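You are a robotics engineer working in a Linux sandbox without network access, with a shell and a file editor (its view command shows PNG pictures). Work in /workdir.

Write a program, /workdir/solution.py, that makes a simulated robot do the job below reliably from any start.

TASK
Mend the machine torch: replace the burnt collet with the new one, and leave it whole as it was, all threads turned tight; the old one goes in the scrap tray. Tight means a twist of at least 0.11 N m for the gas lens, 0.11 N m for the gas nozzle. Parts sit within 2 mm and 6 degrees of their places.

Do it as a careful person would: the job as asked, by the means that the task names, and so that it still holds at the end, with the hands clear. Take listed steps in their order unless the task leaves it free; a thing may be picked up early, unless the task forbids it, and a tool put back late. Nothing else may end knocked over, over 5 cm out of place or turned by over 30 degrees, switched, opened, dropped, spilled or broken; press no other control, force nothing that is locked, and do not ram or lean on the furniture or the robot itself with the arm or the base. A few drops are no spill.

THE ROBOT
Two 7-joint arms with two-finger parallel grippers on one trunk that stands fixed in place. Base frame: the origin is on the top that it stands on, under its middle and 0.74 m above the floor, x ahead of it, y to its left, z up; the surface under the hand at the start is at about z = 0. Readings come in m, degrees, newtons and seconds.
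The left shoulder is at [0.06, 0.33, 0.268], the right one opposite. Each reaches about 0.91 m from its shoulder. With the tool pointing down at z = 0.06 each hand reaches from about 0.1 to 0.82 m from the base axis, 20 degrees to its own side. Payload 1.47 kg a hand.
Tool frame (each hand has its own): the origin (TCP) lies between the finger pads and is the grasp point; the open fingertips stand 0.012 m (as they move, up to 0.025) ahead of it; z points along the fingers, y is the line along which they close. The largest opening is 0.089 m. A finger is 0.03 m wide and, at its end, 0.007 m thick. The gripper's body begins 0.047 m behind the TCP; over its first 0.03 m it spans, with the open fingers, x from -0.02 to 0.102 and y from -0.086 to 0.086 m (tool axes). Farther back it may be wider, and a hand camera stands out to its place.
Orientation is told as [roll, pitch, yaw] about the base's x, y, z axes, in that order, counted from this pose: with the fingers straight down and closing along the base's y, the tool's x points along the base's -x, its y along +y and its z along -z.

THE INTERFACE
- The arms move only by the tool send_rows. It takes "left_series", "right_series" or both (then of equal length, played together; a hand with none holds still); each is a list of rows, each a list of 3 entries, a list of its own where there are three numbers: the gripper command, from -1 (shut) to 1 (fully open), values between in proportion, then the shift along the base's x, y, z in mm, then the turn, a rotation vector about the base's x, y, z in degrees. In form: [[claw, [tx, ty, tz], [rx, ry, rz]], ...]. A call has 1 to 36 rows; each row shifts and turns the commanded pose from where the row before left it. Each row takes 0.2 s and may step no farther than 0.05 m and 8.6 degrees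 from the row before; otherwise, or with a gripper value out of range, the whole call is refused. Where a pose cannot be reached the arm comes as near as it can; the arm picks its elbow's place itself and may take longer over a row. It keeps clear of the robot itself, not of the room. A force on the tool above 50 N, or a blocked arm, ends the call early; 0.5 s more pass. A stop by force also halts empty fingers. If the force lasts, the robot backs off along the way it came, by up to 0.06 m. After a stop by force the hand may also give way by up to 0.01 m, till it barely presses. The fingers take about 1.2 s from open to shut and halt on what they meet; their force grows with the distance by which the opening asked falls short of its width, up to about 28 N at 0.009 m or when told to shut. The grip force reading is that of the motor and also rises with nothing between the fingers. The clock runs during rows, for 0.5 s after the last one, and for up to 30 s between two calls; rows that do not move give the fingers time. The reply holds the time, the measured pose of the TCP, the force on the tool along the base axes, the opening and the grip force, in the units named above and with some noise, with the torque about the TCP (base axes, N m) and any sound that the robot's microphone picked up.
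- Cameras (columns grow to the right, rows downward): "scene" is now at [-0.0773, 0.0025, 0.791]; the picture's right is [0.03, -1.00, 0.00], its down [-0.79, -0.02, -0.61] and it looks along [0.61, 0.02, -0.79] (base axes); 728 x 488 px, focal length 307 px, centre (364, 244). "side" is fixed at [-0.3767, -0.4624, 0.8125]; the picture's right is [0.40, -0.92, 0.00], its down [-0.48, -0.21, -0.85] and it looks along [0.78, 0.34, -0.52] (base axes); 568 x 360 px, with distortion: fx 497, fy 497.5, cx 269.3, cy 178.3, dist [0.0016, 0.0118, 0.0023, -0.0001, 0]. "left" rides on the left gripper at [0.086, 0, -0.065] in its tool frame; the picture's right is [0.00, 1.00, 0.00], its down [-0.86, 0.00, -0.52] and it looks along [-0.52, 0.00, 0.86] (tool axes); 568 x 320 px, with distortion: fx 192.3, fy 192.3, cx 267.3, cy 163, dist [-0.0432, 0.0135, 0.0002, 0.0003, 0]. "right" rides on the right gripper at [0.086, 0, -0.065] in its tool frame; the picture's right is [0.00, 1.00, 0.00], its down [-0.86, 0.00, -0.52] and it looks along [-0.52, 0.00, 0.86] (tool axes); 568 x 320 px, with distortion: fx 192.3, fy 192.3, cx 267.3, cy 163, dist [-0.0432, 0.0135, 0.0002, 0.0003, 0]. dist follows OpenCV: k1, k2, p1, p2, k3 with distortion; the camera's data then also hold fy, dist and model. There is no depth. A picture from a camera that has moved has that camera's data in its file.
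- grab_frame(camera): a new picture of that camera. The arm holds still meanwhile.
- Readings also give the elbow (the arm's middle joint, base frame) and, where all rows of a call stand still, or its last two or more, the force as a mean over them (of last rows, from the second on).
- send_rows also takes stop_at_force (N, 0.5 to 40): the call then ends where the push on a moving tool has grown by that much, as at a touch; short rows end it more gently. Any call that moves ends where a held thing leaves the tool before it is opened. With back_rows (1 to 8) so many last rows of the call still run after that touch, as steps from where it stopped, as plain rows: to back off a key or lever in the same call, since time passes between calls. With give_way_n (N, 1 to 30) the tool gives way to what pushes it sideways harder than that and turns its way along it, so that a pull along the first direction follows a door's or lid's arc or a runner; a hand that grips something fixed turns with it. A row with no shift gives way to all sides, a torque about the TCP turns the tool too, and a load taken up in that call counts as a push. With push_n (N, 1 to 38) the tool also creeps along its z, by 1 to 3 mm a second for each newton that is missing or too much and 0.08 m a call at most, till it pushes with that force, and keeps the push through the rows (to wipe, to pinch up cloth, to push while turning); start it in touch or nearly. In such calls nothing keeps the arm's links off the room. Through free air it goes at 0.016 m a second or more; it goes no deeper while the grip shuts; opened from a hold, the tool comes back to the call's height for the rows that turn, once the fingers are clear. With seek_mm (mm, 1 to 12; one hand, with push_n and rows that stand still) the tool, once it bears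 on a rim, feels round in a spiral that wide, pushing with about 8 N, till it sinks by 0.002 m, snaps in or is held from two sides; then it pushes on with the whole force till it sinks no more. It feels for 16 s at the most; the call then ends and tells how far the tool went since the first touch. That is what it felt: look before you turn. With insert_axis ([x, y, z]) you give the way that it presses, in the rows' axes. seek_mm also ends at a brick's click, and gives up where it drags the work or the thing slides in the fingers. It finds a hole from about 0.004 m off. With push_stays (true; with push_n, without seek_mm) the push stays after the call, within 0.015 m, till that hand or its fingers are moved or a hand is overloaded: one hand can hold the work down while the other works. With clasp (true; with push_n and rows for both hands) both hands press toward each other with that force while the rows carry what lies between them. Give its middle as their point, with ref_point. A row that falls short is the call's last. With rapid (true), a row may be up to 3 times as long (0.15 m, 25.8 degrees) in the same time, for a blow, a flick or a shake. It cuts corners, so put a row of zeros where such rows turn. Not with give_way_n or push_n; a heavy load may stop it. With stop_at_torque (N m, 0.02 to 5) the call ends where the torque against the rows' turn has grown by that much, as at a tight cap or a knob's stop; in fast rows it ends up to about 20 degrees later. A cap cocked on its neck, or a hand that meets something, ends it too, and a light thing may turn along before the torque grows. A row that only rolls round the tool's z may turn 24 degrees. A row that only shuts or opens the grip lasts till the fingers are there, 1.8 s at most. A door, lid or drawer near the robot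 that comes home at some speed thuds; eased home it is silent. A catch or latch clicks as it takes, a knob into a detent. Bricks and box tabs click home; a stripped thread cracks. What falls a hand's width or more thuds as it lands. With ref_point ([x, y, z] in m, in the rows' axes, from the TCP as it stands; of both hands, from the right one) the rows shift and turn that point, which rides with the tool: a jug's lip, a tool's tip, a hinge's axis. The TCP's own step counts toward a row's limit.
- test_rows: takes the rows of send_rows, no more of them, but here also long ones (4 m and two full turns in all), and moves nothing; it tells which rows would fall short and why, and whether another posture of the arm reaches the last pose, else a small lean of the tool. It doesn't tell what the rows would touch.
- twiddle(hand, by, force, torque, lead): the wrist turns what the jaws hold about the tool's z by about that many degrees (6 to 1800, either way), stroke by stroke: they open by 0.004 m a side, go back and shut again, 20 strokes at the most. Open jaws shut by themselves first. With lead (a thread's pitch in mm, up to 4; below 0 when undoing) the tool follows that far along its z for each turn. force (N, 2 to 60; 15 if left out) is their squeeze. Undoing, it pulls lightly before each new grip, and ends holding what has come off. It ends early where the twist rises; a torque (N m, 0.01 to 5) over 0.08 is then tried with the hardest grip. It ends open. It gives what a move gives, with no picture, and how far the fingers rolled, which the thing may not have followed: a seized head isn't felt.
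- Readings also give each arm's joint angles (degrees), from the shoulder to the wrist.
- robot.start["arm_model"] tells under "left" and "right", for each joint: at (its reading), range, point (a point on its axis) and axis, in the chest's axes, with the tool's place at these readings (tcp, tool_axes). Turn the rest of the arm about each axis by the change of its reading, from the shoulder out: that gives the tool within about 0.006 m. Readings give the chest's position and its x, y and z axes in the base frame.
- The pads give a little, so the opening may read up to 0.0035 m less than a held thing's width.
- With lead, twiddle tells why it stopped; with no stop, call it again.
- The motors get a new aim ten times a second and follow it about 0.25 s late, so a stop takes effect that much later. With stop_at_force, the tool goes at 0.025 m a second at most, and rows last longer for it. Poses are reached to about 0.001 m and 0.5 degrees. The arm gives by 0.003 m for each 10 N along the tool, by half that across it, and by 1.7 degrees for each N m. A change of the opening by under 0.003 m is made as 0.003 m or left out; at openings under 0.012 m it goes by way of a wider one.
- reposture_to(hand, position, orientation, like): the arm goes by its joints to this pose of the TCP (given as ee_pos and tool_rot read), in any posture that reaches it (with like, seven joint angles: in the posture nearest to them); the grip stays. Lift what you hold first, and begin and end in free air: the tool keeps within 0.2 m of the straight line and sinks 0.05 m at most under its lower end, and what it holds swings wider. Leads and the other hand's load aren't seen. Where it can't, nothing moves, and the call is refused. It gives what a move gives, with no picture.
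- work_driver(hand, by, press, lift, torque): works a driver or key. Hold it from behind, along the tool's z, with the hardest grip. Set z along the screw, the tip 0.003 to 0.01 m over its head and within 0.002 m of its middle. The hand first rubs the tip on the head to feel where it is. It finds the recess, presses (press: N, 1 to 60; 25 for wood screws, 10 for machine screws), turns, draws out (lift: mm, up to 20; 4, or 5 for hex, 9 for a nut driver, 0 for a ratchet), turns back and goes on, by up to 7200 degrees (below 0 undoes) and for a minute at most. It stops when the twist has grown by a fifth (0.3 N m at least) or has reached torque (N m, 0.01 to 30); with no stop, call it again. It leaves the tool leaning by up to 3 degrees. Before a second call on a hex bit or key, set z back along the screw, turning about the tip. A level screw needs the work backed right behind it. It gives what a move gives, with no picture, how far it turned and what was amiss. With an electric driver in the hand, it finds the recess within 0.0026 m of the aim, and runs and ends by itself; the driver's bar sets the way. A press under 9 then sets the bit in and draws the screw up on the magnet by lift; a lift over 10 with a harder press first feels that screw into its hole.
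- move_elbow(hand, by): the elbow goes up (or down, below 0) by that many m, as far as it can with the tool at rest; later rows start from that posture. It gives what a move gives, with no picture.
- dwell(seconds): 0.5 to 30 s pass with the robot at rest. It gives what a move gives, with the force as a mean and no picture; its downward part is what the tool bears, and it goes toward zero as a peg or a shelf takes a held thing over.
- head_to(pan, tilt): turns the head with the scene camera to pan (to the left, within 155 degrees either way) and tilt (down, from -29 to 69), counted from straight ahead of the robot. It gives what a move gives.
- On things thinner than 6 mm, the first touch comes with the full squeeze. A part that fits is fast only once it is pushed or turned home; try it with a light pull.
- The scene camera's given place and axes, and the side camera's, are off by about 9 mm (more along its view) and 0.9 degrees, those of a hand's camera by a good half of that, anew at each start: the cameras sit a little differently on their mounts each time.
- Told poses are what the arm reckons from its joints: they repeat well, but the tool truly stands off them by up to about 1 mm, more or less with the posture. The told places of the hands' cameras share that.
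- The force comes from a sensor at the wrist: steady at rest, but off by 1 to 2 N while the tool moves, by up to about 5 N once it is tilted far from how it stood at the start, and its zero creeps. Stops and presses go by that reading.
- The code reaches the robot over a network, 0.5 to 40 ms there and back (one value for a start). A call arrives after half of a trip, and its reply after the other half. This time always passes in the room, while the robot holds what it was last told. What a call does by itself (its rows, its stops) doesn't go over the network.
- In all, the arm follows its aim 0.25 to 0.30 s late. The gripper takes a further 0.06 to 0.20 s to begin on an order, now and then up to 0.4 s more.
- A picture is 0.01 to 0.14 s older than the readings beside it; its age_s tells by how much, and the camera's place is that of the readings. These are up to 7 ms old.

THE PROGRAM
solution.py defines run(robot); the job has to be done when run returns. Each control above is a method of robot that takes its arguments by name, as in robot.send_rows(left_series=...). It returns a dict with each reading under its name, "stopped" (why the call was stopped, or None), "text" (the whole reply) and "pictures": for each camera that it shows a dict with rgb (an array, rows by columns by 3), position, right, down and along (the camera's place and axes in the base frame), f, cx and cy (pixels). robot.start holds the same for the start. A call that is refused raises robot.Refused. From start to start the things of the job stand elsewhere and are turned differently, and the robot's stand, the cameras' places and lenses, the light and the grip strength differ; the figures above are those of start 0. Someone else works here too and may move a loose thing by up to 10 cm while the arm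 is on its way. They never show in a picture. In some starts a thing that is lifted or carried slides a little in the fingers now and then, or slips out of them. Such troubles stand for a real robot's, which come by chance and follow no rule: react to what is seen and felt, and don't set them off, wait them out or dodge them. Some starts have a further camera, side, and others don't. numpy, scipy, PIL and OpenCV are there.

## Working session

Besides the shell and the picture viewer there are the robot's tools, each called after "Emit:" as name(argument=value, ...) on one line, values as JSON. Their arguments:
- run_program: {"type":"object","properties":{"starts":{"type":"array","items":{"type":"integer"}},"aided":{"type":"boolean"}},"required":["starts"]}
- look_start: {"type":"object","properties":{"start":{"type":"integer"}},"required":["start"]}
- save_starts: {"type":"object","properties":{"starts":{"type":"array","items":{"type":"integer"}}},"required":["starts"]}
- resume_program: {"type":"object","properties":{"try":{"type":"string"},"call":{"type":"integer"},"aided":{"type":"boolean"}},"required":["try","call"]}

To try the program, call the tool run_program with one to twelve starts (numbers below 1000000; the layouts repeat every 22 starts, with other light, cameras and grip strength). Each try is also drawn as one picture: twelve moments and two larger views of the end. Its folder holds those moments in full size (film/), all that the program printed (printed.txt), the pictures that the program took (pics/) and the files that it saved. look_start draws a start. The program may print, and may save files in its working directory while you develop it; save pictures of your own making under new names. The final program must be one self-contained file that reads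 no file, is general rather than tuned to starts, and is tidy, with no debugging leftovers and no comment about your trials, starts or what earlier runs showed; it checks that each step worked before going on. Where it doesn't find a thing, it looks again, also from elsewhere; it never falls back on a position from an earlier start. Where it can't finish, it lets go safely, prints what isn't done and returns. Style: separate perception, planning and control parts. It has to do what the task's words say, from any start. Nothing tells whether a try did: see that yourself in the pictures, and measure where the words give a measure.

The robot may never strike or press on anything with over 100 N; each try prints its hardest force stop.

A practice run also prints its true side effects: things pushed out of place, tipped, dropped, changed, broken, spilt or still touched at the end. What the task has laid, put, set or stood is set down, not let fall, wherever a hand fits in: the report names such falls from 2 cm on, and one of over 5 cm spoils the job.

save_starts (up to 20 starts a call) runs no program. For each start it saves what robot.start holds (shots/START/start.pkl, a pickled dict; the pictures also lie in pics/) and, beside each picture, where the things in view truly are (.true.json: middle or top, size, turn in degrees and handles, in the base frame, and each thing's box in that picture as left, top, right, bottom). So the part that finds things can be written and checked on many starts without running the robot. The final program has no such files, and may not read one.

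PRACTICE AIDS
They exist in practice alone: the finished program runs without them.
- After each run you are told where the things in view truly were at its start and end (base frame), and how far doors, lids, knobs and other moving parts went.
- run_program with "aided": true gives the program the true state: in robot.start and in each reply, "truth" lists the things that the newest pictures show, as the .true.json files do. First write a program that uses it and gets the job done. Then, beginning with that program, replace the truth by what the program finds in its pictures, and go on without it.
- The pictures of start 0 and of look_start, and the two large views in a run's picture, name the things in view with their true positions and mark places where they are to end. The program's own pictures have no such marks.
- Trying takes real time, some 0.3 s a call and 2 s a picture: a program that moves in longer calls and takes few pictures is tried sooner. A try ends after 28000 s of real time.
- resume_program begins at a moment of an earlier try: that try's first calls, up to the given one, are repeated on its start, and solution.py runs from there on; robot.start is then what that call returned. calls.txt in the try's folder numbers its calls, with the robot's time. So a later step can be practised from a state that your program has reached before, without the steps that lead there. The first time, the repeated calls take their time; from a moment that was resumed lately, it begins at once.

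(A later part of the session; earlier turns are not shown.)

View /tmp/m.png

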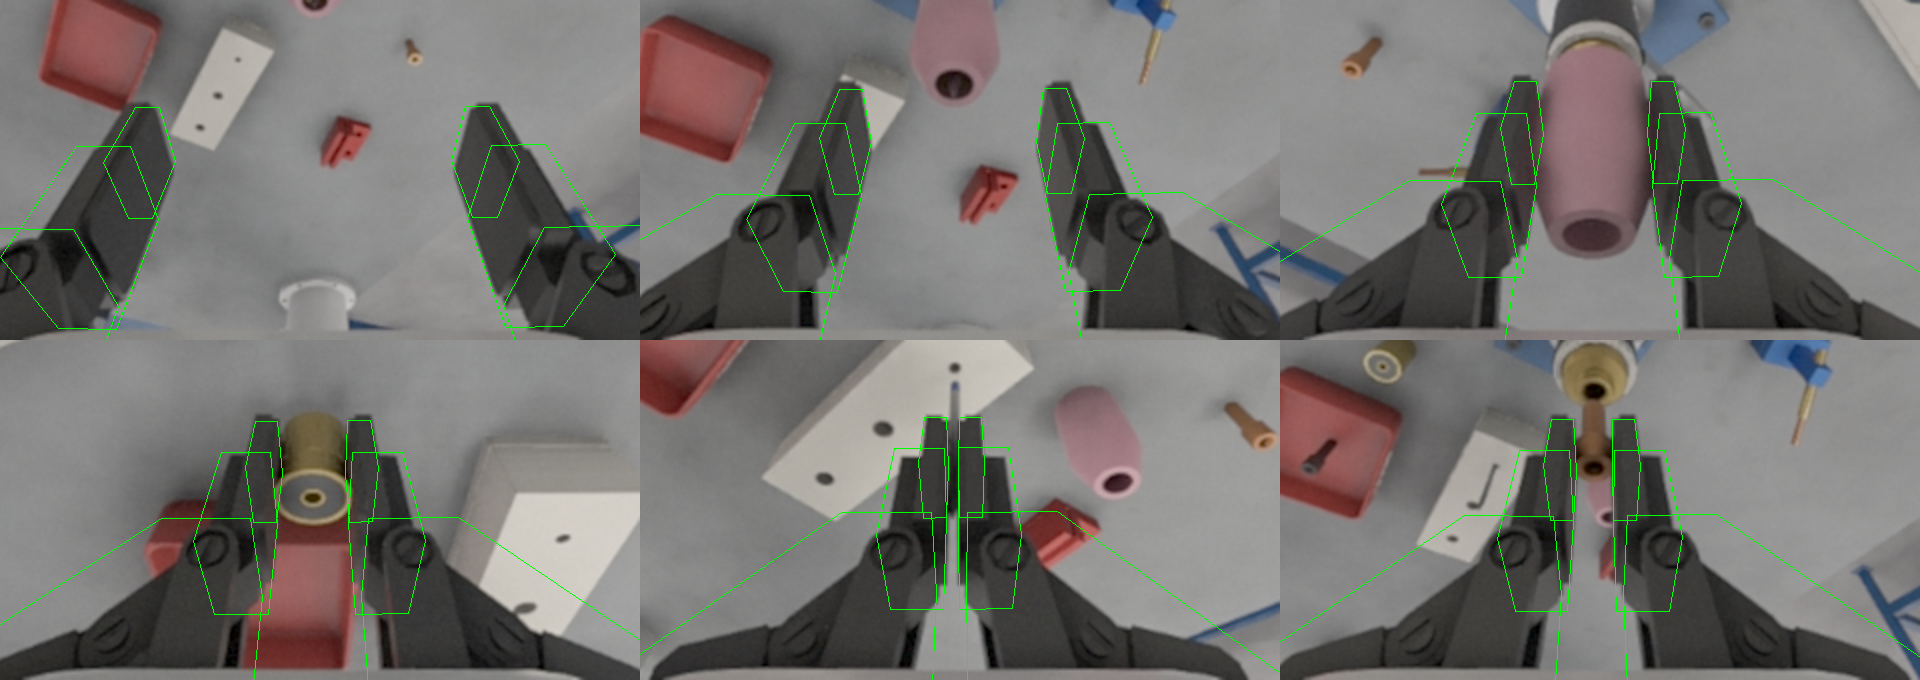

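```bash
cd /workdir; ls; ls src dev; wc -l src/*
```

```text
dev
pics
runs
shots
solution.py
src
start0
dev:
aided.py
base.py
build.sh
cam.py
dry.py
e1.py
e10.py
e11.py
e12.py
e13.py
e14.py
e15.py
e2.py
e3.py
e4.py
e5.py
e6.py
e7.py
e8.py
e9.py
harn.py
hook_break.py
kin.py
lib.py
mont.py
sheet.py
src_v1
truths.py

src:
a_head.py
b_shapes.py
c_things.py
d_view.py
e_fit.py
f_eyes.py
g_plan.py
h_arm.py
i_job.py
   25 src/a_head.py
   88 src/b_shapes.py
   95 src/c_things.py
  136 src/d_view.py
  176 src/e_fit.py
   69 src/f_eyes.py
  199 src/g_plan.py
  129 src/h_arm.py
  245 src/i_job.py
 1162 total
```

```bash
cd /workdir; cat src/a_head.py src/b_shapes.py src/c_things.py
```

```text
"""Replace the burnt collet of a machine torch.

The torch is taken apart from the top (wire guide, gas nozzle, gas lens, electrode,
collet) and built up again in the order of its leaflet. The file has five parts:
the shapes of things, perception, planning, control, and the job itself.
Lengths are in metres and angles in degrees.
"""
from dataclasses import dataclass, field, replace
from functools import cached_property

import cv2
import numpy as np
from scipy.optimize import least_squares
from scipy.spatial import ConvexHull
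from scipy.spatial.transform import Rotation


class Trouble(Exception):
    """A step has failed, and trying it again has not helped."""


class Setback(Exception):
    """A step has failed, but may work from its beginning again."""


# ----------------------------------------------------------------------------
# Shapes
# ----------------------------------------------------------------------------

UP = np.array([0.0, 0.0, 1.0])


def turn(axis, degrees):
    """The rotation matrix of a turn about the x, y or z axis."""
    c, s = np.cos(np.radians(degrees)), np.sin(np.radians(degrees))
    i, j = {"x": (1, 2), "y": (2, 0), "z": (0, 1)}[axis]
    matrix = np.eye(3)
    matrix[i, i], matrix[i, j], matrix[j, i], matrix[j, j] = c, -s, s, c
    return matrix


def wrap(degrees):
    return (degrees + 180.0) % 360.0 - 180.0


def heading(vector):
    return float(np.degrees(np.arctan2(vector[1], vector[0])))


def apart(a, b):
    """The level distance between two points."""
    return float(np.hypot(a[0] - b[0], a[1] - b[1]))


class Pose:
    """A place and three axes. Calling it carries points out of its frame."""

    def __init__(self, place=(0.0, 0.0, 0.0), axes=None):
        self.place = np.array(place, float)
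        self.axes = np.eye(3) if axes is None else np.array(axes, float)

    @classmethod
    def level(cls, x, y, z=0.0, yaw=0.0):
        return cls((x, y, z), turn("z", yaw))

    def __call__(self, points):
        return np.asarray(points, float) @ self.axes.T + self.place

    def __mul__(self, other):
        return Pose(self(other.place), self.axes @ other.axes)

    def inverse(self):
        return Pose(-self.place @ self.axes, self.axes.T)

    def shifted(self, shift):
        return Pose(self.place + shift, self.axes)

    def raised(self, height):
        return self.shifted(height * UP)

    @property
    def yaw(self):
        return heading(self.axes[:, 0])


def upright(pose):
    return pose.axes[2, 2] > 0.9


def block(xs, ys, zs):
    """The corners of a box. Every shape is a list of such convex pieces."""
    return np.array([(x, y, z) for x in xs for y in ys for z in zs], float)


def lathed(*profile, sides=32):
    """A convex piece of revolution about z, from its (radius, height) pairs."""
    angles = np.arange(sides) * 2 * np.pi / sides
    ring = np.column_stack([np.cos(angles), np.sin(angles)])
    return np.vstack([np.column_stack([r * ring, np.full(sides, z)]) for r, z in profile])


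def rod(start, end, radius):
    """A round bar between two points of the x-z plane."""
    (x0, z0), (x1, z1) = start, end
    length = np.hypot(x1 - x0, z1 - z0)
    lean = np.degrees(np.arctan2(x1 - x0, z1 - z0))
    return Pose((x0, 0, z0), turn("y", lean))(lathed((radius, 0), (radius, length), sides=12))


def placed(shape, pose):
    return [pose(piece) for piece in shape]


def disc(radius, x, z):
    return lathed((radius, z), sides=16) + (x, 0, 0)


@dataclass(frozen=True, eq=False)
class Thing:
    """A thing in its own frame: the origin in the middle of its foot, z up."""
    name: str
    painted: dict           # its pieces by their colour, the main colour first
    plain: tuple = ()       # pieces whose colour tells nothing
    marks: dict = field(default_factory=dict)   # flat patches on its top, by their colour
    symmetry: float = 360   # the turn after which it looks the same; 0 if it is round

    @property
    def colour(self):
        return next(iter(self.painted))

    @cached_property
    def shape(self):
        return [piece for pieces in self.painted.values() for piece in pieces] + list(self.plain)

    @cached_property
    def middle(self):
        points = np.vstack(self.painted[self.colour])
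        return (points.min(0) + points.max(0)) / 2

    @cached_property
    def height(self):
        return float(np.vstack(self.shape)[:, 2].max())

    @cached_property
    def faces(self):
        return [np.unique(ConvexHull(piece).equations.round(6), axis=0) for piece in self.shape]

    def distance(self, points):
        """How far each point of its own frame lies outside it, never overstated."""
        return np.min([(points @ faces[:, :3].T + faces[:, 3]).max(1) for faces in self.faces], axis=0)


@dataclass(frozen=True, eq=False)
class Part(Thing):
    """A thing that belongs on the torch."""
    symmetry: float = 0
    seat: tuple = ()        # its origin in the torch's frame
    width: float = 0.0      # between the fingers
    pinch: float = 0.0      # the fingertips' height over its foot in an upright grasp
    entry: float = 0.0      # how far over its seat it is free to move sideways
    thread: float = 0.0     # the length of its thread


THREAD_PITCH = 0.0015
COLLET = [lathed((0.0031, 0), (0.0043, 0.0012), (0.0043, 0.021)), lathed((0.0064, 0.021), (0.0064, 0.031))]
GUIDE = Part("wire guide",
             {"blue": [block((-0.012, 0.012), (-0.018, 0.018), (0, 0.026)),
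                       block((-0.0044, 0.0059), (-0.005, 0.005), (0.026, 0.056))],
              "brass": [rod((-0.005, 0.0527), (-0.0235, 0.061), 0.003)]},
             (rod((0.013, 0.0445), (0.006, 0.0477), 0.003), rod((-0.0235, 0.061), (-0.0385, 0.068), 0.002)),
             symmetry=360, seat=(0.047, 0, 0.085), width=0.036, pinch=0.010, entry=0.017)
NOZZLE = Part("gas nozzle", {"pink": [lathed((0.018, 0), (0.018, 0.0374), (0.0105, 0.054))]},
              seat=(0, 0, 0.091), width=0.036, pinch=0.011, entry=0.062, thread=0.0045)
LENS = Part("gas lens", {"brass": [lathed((0.011, 0), (0.011, 0.026))]},
            seat=(0, 0, 0.099), width=0.022, pinch=0.006, entry=0.054, thread=0.0045)
ELECTRODE = Part("electrode",
                 {"steel": [lathed((0.002, 0.005), (0.002, 0.033), sides=12),
                            lathed((0.002, 0.033), (0.002, 0.060), (0.0003, 0.067), sides=12)],
                  "blue": [lathed((0.002, 0), (0.002, 0.005), sides=12)]},
                 seat=(0, 0, 0.085), width=0.004, pinch=0.040, entry=0.032)
OLD_COLLET = Part("burnt collet", {"dark": COLLET}, seat=(0, 0, 0.086), width=0.0127, pinch=0.0225, entry=0.020)
NEW_COLLET = Part("new collet", {"copper": COLLET}, seat=(0, 0, 0.086), width=0.0127, pinch=0.0225, entry=0.020)

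# The torch without its loose parts, on its plate; x points to the wire guide's bracket.
TORCH = Thing("torch",
              {"blue": [np.vstack([block((-0.060, 0.070), (-0.045, 0.045), (0, 0.0104)),
                                   block((-0.0584, 0.0684), (-0.0434, 0.0434), (0.012,))])],
               "brass": [lathed((0.014, 0.091), (0.014, 0.098)), lathed((0.008, 0.098), (0.008, 0.106))]},
              (lathed((0.028, 0.012), (0.028, 0.036)), lathed((0.019, 0.036), (0.019, 0.091)),
               block((0.015, 0.060), (-0.013, 0.013), (0.068, 0.078)),
               block((0.034, 0.060), (-0.019, 0.019), (0.078, 0.085))))
HOLDER = Thing("spares holder", {"cream": [block((-0.075, 0.075), (-0.025, 0.025), (0, 0.030))]},
               marks={"dark": [disc(0.003, 0.05, 0.030), disc(0.005, 0, 0.030), disc(0.005, -0.05, 0.030)]})
TRAY = Thing("scrap tray",
             {"red": [block((-0.060, 0.060), (-0.045, 0.045), (0, 0.004)),
                      *(block((0.056 * side, 0.060 * side), (-0.045, 0.045), (0, 0.025)) for side in (-1, 1)),
                      *(block((-0.060, 0.060), (0.041 * side, 0.045 * side), (0, 0.025)) for side in (-1, 1))]},
             symmetry=180)
SLOTTED_BLOCK = Thing("slotted block", {"red": [block((-0.028, 0.028), (-0.020, 0.020), (0, 0.026))]}, symmetry=180)
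LEAFLET = Thing("leaflet",
                {"cream": [np.vstack([block((-0.21, 0.21), (-0.096, -0.093), (0,)),
                                      block((-0.21, 0.21), (0.09, 0.093), (0.265,))]),
                           block((-0.21, 0.21), (-0.093, 0.096), (0, 0.003))]})
HEAD_POST = Thing("head post", {"dark": [lathed((0.065, 0), (0.065, 0.02), sides=12),
                                         lathed((0.035, 0), (0.035, 0.8), sides=12)]})
ARM_FOOT = Thing("arm's foot", {"white": [lathed((0.07, 0), (0.07, 0.2), sides=12)]})
```

```bash
cd /workdir; cat src/d_view.py src/e_fit.py src/f_eyes.py
```

```text
# ----------------------------------------------------------------------------
# Perception
# ----------------------------------------------------------------------------

# For each colour: its hue, the tolerance of the hue and the least saturation.
HUES = {"pink": (340, 14, 0.17), "red": (2, 11, 0.4), "copper": (23, 11, 0.3),
        "brass": (42, 11, 0.3), "blue": (216, 22, 0.3)}


def balanced(rgb):
    """The picture scaled so that the grey bench, which fills most of it, is (1, 1, 1)."""
    image = np.asarray(rgb, np.float32)
    pixels = image[::3, ::3].reshape(-1, 3) + 1.0
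    pixels = pixels[pixels.mean(1) > 0.5 * np.median(pixels.mean(1))]
    tint = pixels / pixels.mean(1, keepdims=True)
    grey = np.abs(tint - 1).max(1) < 0.2
    if np.count_nonzero(grey) > 100:
        pixels = pixels[grey & (tint[:, 2] >= np.median(tint[grey, 2]))]
    return image / np.median(pixels, axis=0)


class View:
    """A picture with its camera. `mount` is the camera's shift and turn from where it is told."""

    def __init__(self, picture, mount=None, own=()):
        self.image = balanced(picture["rgb"])
        axes = np.column_stack([picture["right"], picture["down"], picture["along"]])
        self.told = Pose(picture["position"], Rotation.from_matrix(axes).as_matrix())
        self.focal = np.array([picture["f"], picture.get("fy", picture["f"])])
        self.centre = np.array([picture["cx"], picture["cy"]])
        self.distortion = np.array(picture.get("dist", np.zeros(5)), float)
        self.own = list(own)
        self.masks = {}
        self.remount(np.zeros(6) if mount is None else mount)

    def remount(self, mount):
        self.camera = self.told * Pose(mount[:3], Rotation.from_rotvec(mount[3:]).as_matrix())

    def depth(self, points):
        return (np.asarray(points) - self.camera.place) @ self.camera.axes[:, 2]

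    def project(self, points):
        local = (np.atleast_2d(points) - self.camera.place) @ self.camera.axes
        flat = np.clip(local[:, :2] / np.maximum(local[:, 2:], 1e-3), -3, 3)
        x, y = flat.T
        k1, k2, p1, p2, k3 = self.distortion
        r2 = x * x + y * y
        swell = 1 + r2 * (k1 + r2 * (k2 + r2 * k3))
        bent = np.column_stack([x * swell + 2 * p1 * x * y + p2 * (r2 + 2 * x * x),
                                y * swell + 2 * p2 * x * y + p1 * (r2 + 2 * y * y)])
        return bent * self.focal + self.centre

    def lift(self, pixels, height):
        """Where the rays of these pixels meet the level plane at this height."""
        bent = (np.reshape(pixels, (-1, 1, 2)) - self.centre) / self.focal
        flat = cv2.undistortPoints(bent, np.eye(3), self.distortion).reshape(-1, 2)
        rays = np.column_stack([flat, np.ones(len(flat))]) @ self.camera.axes.T
        reach = (height - self.camera.place[2]) / np.minimum(rays[:, 2:], -1e-3)
        return self.camera.place + rays * reach

    def covers(self, pixels, margin=0):
        rows, columns = self.image.shape[:2]
        return np.all((pixels >= margin) & (pixels <= np.array([columns, rows]) - 1 - margin), axis=-1)

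    def mask(self, colour):
        """How much each pixel, from 0 to 1, is of this colour."""
        if colour not in self.masks:
            smooth = cv2.GaussianBlur(self.image, (0, 0), 0.6)
            hue, saturation, value = cv2.split(cv2.cvtColor(smooth, cv2.COLOR_RGB2HSV))
            if colour == "cream":
                red, green, blue = cv2.split(cv2.GaussianBlur(self.image, (0, 0), 0.9) + 0.02)
                score = np.minimum.reduce([((np.minimum(red, green) - blue) / green - 0.045) / 0.03,
                                           (0.25 - saturation) / 0.1, (value - 0.5) / 0.2])
            elif colour == "dark":
                score = np.minimum((0.55 - value) / 0.2, (0.14 - saturation * value) / 0.06)
            elif colour == "steel":
                around = cv2.morphologyEx(value, cv2.MORPH_CLOSE, np.ones((13, 13), np.uint8))
                score = np.minimum((0.78 - value / (around + 0.01)) / 0.2, (0.14 - saturation * value) / 0.06)
            else:
                middle, tolerance, least = HUES[colour]
                score = np.minimum.reduce([(tolerance - np.abs(wrap(hue - middle))) / 5,
                                           (saturation - least) / 0.15,
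                                           (saturation * value - 0.09) / 0.06])
            self.masks[colour] = np.clip(score + 0.5, 0, 1).astype(np.float32)
        return self.masks[colour]

    def blobs(self, colour):
        """The middle and the area of each patch of this colour."""
        _, _, sizes, middles = cv2.connectedComponentsWithStats((self.mask(colour) > 0.5).astype(np.uint8))
        return [(middle, area) for middle, area in zip(middles[1:], sizes[1:, cv2.CC_STAT_AREA]) if area > 3]

    def stencil(self, pieces, window):
        """The part of each pixel that these pieces cover, within (left, top, right, bottom)."""
        left, top, right, bottom = window
        fine = 3 if (right - left) * (bottom - top) < 10000 else 1
        sheet = np.zeros(((bottom - top) * fine, (right - left) * fine), np.uint8)
        for piece in pieces:
            piece = piece[self.depth(piece) > 0.01]
            if len(piece) > 2:
                pixels = (self.project(piece) - (left, top) + 0.5) * fine - 0.5
                corners = np.round(np.clip(pixels, -2e4, 2e4) * 16).astype(np.int32)
                cv2.fillConvexPoly(sheet, cv2.convexHull(corners), 255, shift=4)
        return cv2.resize(sheet, (right - left, bottom - top), interpolation=cv2.INTER_AREA) / np.float32(255)

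    def window(self, pieces, margin, whole=False):
        """The rectangle round these pieces, `whole` or cut to the picture; None if they are out of it."""
        points = np.vstack(pieces)
        if self.depth(points).min() < 0.02:
            return None
        pixels, size = self.project(points), np.array(self.image.shape[1::-1])
        low, high = np.floor(pixels.min(0) - margin).astype(int), np.ceil(pixels.max(0) + margin).astype(int)
        if np.any(np.minimum(high, size) - np.maximum(low, 0) < 3):
            return None
        border = size // 4 if whole else 0
        return (*np.maximum(low, -border), *np.minimum(high, size + border))

    def showing(self, thing, pose, window):
        """The thing's pieces, placed, if any of it may fall in this window."""
        pieces = placed(thing.shape, pose)
        pixels = self.project(np.vstack(pieces))
        return pieces if np.all(pixels.max(0) > window[:2]) and np.all(pixels.min(0) < window[2:]) else []


def sample(image, pixels):
    """The image's values at a two-dimensional array of pixel positions."""
    pixels = pixels.astype(np.float32)
    return cv2.remap(image, pixels[..., 0], pixels[..., 1], cv2.INTER_CUBIC, borderMode=cv2.BORDER_REPLICATE)


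def crop(image, window):
    """This rectangle of the image, with zeros where it reaches beyond it."""
    left, top, right, bottom = window
    shift = np.float32([[1, 0, -left], [0, 1, -top]])
    return cv2.warpAffine(image, shift, (int(right - left), int(bottom - top)), flags=cv2.INTER_NEAREST)


def pieces_of(things):
    return [piece for thing, pose in things.items() for piece in placed(thing.shape, pose)]


def patches_of(thing):
    """Its (colour, pieces) pairs, with the flat marks last."""
    return [*thing.painted.items(), *thing.marks.items()]


def hiding(view, piece, others):
    """Those of the other pieces that may hide some of this one from the camera, which is above them all."""
    away = (piece.mean(0) - view.camera.place) * (1, 1, 0)
    low, far = piece[:, 2].min() + 0.0005, (piece @ away).max()
    return [other for other in others if other[:, 2].max() > low and (other @ away).min() < far]


def unlike(thing, pieces, pose):
    """The thing's pieces other than these, placed."""
    return placed([piece for piece in thing.shape if not any(piece is own for own in pieces)], pose)


def likeness(view, thing, pose, others, slack=0.0):
    """How well the thing's colours fill its silhouette and end there, within `slack` of this pose.

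    Returns the likeness from 0 to 1, the weight that it deserves, and where the thing fits best.
    """
    middle = pose(thing.middle)
    depth = view.depth(middle)
    reach = int(np.ceil(slack * view.focal[0] / max(depth, 0.05)))
    frame = view.window(placed(thing.shape, pose), 4, whole=True)
    if frame is None or not view.covers(view.project(middle)[0], -reach - 10):
        return 0.0, 0.0, pose
    wide = np.add(frame, (-reach, -reach, reach, reach))
    inside = crop(np.ones(view.image.shape[:2], np.float32), wide)
    neighbours = [piece for other in others.items() for piece in view.showing(*other, wide)]
    scores, weights = [], []
    for colour, pieces in patches_of(thing):
        shape, covers, own = placed(pieces, pose), list(view.own), []
        for piece in shape:
            covers += hiding(view, piece, neighbours)
            own += hiding(view, piece, unlike(thing, pieces, pose))
        covers += [piece for other, at in others.items() for piece in placed(other.painted.get(colour, ()), at)]
        free = inside * (1 - view.stencil(list({id(piece): piece for piece in covers}.values()), wide))
        bare = 1 - view.stencil(own, frame)
        drawn = view.stencil(shape, frame)
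        around = cv2.dilate(drawn, np.ones((7, 7), np.uint8)) * bare
        drawn, seen = drawn * bare, crop(view.mask(colour), wide) * free
        shared, due, found = (cv2.matchTemplate(a, b, cv2.TM_CCORR)
                              for a, b in ((seen, drawn), (free, drawn), (seen, around)))
        scores.append(shared / (due + found - shared + 1.0))
        weights.append(np.sqrt(np.clip(due, 0, 400)) * (1.0 if not weights else 0.5))
        if len(weights) == 1:
            shown = due / (drawn.sum() + 1e-6)
    total = np.sum(weights, axis=0) + 1e-6
    score = np.sum(np.multiply(scores, weights), axis=0) / total
    offsets = np.hypot(*(np.indices(score.shape) - reach)) / max(reach, 1)
    row, column = np.unravel_index(np.argmax(score * np.minimum(2 * shown, 1) - 0.05 * offsets), score.shape)
    best = view.lift(view.project(middle) + (column - reach, row - reach), middle[2])[0]
    weight = weights[0][row, column] / 20 * np.clip(2 * shown[row, column] - 0.4, 0, 1)
    return float(score[row, column]), float(weight), pose.shifted(best - middle)


def within(pixels, hull, margin):
    """Which pixels lie in this convex polygon, grown by the margin."""
    edges = np.roll(hull, -1, 0) - hull
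    normals = np.column_stack([edges[:, 1], -edges[:, 0]])
    normals /= np.linalg.norm(normals, axis=1, keepdims=True) + 1e-9
    return np.all(pixels @ normals.T - (hull * normals).sum(1) < margin, axis=1)


def hull_of(view, piece):
    pixels = view.project(piece)
    order = cv2.convexHull(pixels.astype(np.float32), returnPoints=False)[:, 0]
    return order, pixels[order]


def outline(view, shape, pose, others):
    """Points on the shape's visible outline, in its own frame, and their normals in the picture."""
    pieces = placed(shape, pose)
    if view.window(pieces, 0) is None:
        return np.zeros((0, 3)), np.zeros((0, 2))
    hulls = [hull_of(view, piece) for piece in pieces]
    points, normals = [], []
    for piece, there, (order, hull) in zip(shape, pieces, hulls):
        edges = np.roll(hull, -1, 0) - hull
        lengths = np.linalg.norm(edges, axis=1) + 1e-9
        ends = np.cumsum(lengths)
        stations = np.arange(0.5, ends[-1], max(1.0, ends[-1] / 160))
        k = np.searchsorted(ends, stations)
        share = (1 - (ends[k] - stations) / lengths[k])[:, None]
        spots = piece[order[k]] * (1 - share) + piece[np.roll(order, -1)[k]] * share
        facing = np.column_stack([edges[k, 1], -edges[k, 0]]) / lengths[k, None]
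        pixels = view.project(pose(spots))
        shown = view.covers(pixels, 4)
        for _, other in hulls:
            if other is not hull:
                shown &= ~within(pixels + 0.7 * facing, other, 0.0)
        for cover in hiding(view, there, others) + view.own:
            if view.depth(cover).min() > 0.01:
                shown &= ~within(pixels + facing, hull_of(view, cover)[1], 1.0)
        points.append(spots[shown])
        normals.append(facing[shown])
    return np.vstack(points), np.vstack(normals)


def edge_offsets(view, colour, pixels, normals, reach):
    """How far along each normal the colour's edge lies, and whether there is one."""
    steps = np.arange(-reach - 2.0, reach + 2.01, 0.25)
    lines = pixels[:, None] + steps[:, None] * normals[:, None]
    strength = sample(view.mask(colour), lines)
    if reach > 2:
        profile, least = strength, 0.3
    else:
        colours = sample(view.image, lines)
        contrast = colours[:, np.abs(steps + 2) < 1].mean(1) - colours[:, np.abs(steps - 2) < 1].mean(1)
        contrast /= np.linalg.norm(contrast, axis=1, keepdims=True) + 1e-6
        profile, least = (colours * contrast[:, None]).sum(2), 0.08
    fall = profile[:, :-6] - profile[:, 6:]
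    middles = steps[3:-3]
    best = np.argmax(fall * (np.abs(middles) <= reach) * (1 - 0.4 * (middles / reach) ** 2), axis=1)
    best = np.clip(best, 1, len(middles) - 2)
    rows = np.arange(len(best))
    before, peak, after = fall[rows, best - 1], fall[rows, best], fall[rows, best + 1]
    nudge = np.clip(0.5 * (before - after) / np.minimum(before - 2 * peak + after, -1e-6), -1, 1)
    inside = strength[rows, np.maximum(best - 4, 0)]
    return middles[best] + 0.25 * nudge, (peak > least) & (inside > 0.3)


def fit_outlines(views, poses, spread, others, reaches=(3, 1.5, 1.5), mount=None):
    """The unknowns that lay the outlines of some things on the edges in the views.

    `poses` makes those things' poses from the unknowns, and `mount` the cameras' mount;
    `spread` is how far each unknown may stray from zero. Also returns the share of the
    outlines that found their edge.
    """
    spread = np.array(spread, float)
    patches = [(thing, *patch) for thing in poses(0 * spread) for patch in patches_of(thing)]
    state = np.zeros(len(spread) + len(patches))  # the unknowns, then how much blur swells each patch

    def settle(state):
        values = spread * state[:len(spread)]
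        for view in views if mount else ():
            view.remount(mount(values))
        return values, poses(values)

    def misses(state, matches):
        at = settle(state)[1]
        return np.concatenate([((view.project(at[patches[k][0]](points)) - edges) * normals).sum(1)
                               + 0.5 * state[len(spread) + k] for view, k, points, normals, edges in matches])

    share = 0.0
    for reach in reaches:
        at, matches, total = settle(state)[1], [], 0
        for k, (thing, colour, shape) in enumerate(patches):
            rest = {other: pose for other, pose in {**others, **at}.items() if other is not thing}
            covers = pieces_of(rest) + unlike(thing, shape, at[thing])
            for view in views:
                points, normals = outline(view, shape, at[thing], covers)
                if len(points):
                    pixels = view.project(at[thing](points))
                    offsets, found = edge_offsets(view, colour, pixels, normals, reach)
                    edges = pixels + offsets[:, None] * normals
                    matches.append((view, k, points[found], normals[found], edges[found]))
                    total += len(points)
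        if sum(len(match[2]) for match in matches) < 10:
            return settle(state)[0], 0.0

        def cost(state):
            gaps = misses(state, matches) / (0.2 * reach)
            return np.concatenate([np.sign(gaps) * np.sqrt(np.log1p(gaps ** 2)), state])

        state = least_squares(cost, state, method="lm", max_nfev=12 * (len(state) + 1)).x
        share = np.count_nonzero(np.abs(misses(state, matches)) < 0.7) / total
    return settle(state)[0], share


def finger_pieces(tool, opening):
    """The fingers and their links, as the hand's own camera sees them."""
    tip = 0.0255 - 0.013 * (opening / 0.0887) ** 2

    def slab(side, half, near, far, *backs):
        return block((-half, half), side * (opening / 2 + np.array([near, far])), tip - np.array(backs))

    return [tool(piece) for side in (-1, 1) for piece in (
        slab(side, 0.0125, 0, 0.007, 0, 0.02), slab(side, 0.0145, 0, 0.0125, 0.019, 0.045),
        np.vstack([slab(side, 0.015, 0.002, 0.014, 0.04), slab(side, 0.02, 0.002, 0.034, 0.075)]))]


def limb(start, end, radius):
    corners = block(*[(-0.8 * radius, 0.8 * radius)] * 3)
    return np.vstack([corners + start, corners + end])


def without(things, *left_out):
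    return {thing: pose for thing, pose in things.items() if thing not in left_out}


def agreement(views, thing, pose, others, slack):
    """The likeness over all the views that show the thing, and the pose that they agree on."""
    scores, weights, poses = zip(*(likeness(view, thing, pose, others, slack) for view in views))
    say = np.multiply(weights, np.power(scores, 4)) / np.square([view.depth(pose.place) for view in views]) + 1e-9
    place = np.average([found.place for found in poses], axis=0, weights=say)
    return float(np.dot(scores, weights) / (np.sum(weights) + 0.02)), Pose(place, pose.axes)


def find(views, thing, others, near, radius, rests=(Pose(),), least=0.55):
    """Where the thing is within the radius, resting in one of these ways; None if it isn't seen."""
    area = ConvexHull(np.vstack(thing.painted[thing.colour])).area / 4
    guesses = []
    for rest in rests:
        turns = range(0, 360, 15) if not upright(rest) else range(0, int(thing.symmetry) or 1, 10)
        middle, tried = rest(thing.middle), []
        for view in views:
            for pixel, size in view.blobs(thing.colour):
                spot = view.lift(pixel, middle[2])[0]
                due = area * (view.focal[0] / max(view.depth(spot), 0.03)) ** 2
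                if apart(spot, near) > radius or not 0.2 < size / due < 4:
                    continue
                if any(apart(spot, other) < 0.2 * np.sqrt(area) for other in tried):
                    continue
                poses = [Pose(spot, turn("z", yaw)) * rest.shifted(-middle) for yaw in turns]
                score, _, pose = max((likeness(view, thing, pose, others, 0.25 * np.sqrt(area)) for pose in poses),
                                     key=lambda result: result[0] * min(3 * result[1], 1))
                if score > least - 0.1:
                    guesses.append(pose)
                    tried += [spot] if score > 0.75 else []
    results = [agreement(views, thing, pose, others, 0.008) for pose in guesses]
    score, pose = max(results, key=lambda result: result[0], default=(0.0, None))
    return pose if score > least else None


def measure(views, thing, pose, others, reaches=(3, 1.5, 1.5)):
    """The pose of a thing on a level support, fitted to its outline; also the share of the outline found."""
    turning = 5.0 if thing.symmetry or not upright(pose) else 1e-6

    def poses(change):
        return {thing: Pose(pose.place + (*change[:2], 0), turn("z", change[2]) @ pose.axes)}

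    change, share = fit_outlines(views, poses, (0.005, 0.005, turning), others, reaches)
    return poses(change)[thing], share


WHOLE_TORCH = Thing("torch", {"pink": placed(NOZZLE.shape, Pose(NOZZLE.seat)),
                              "blue": TORCH.painted["blue"] + placed(GUIDE.painted["blue"], Pose(GUIDE.seat))},
                    (*TORCH.plain, *placed(GUIDE.shape[2:], Pose(GUIDE.seat))))
```

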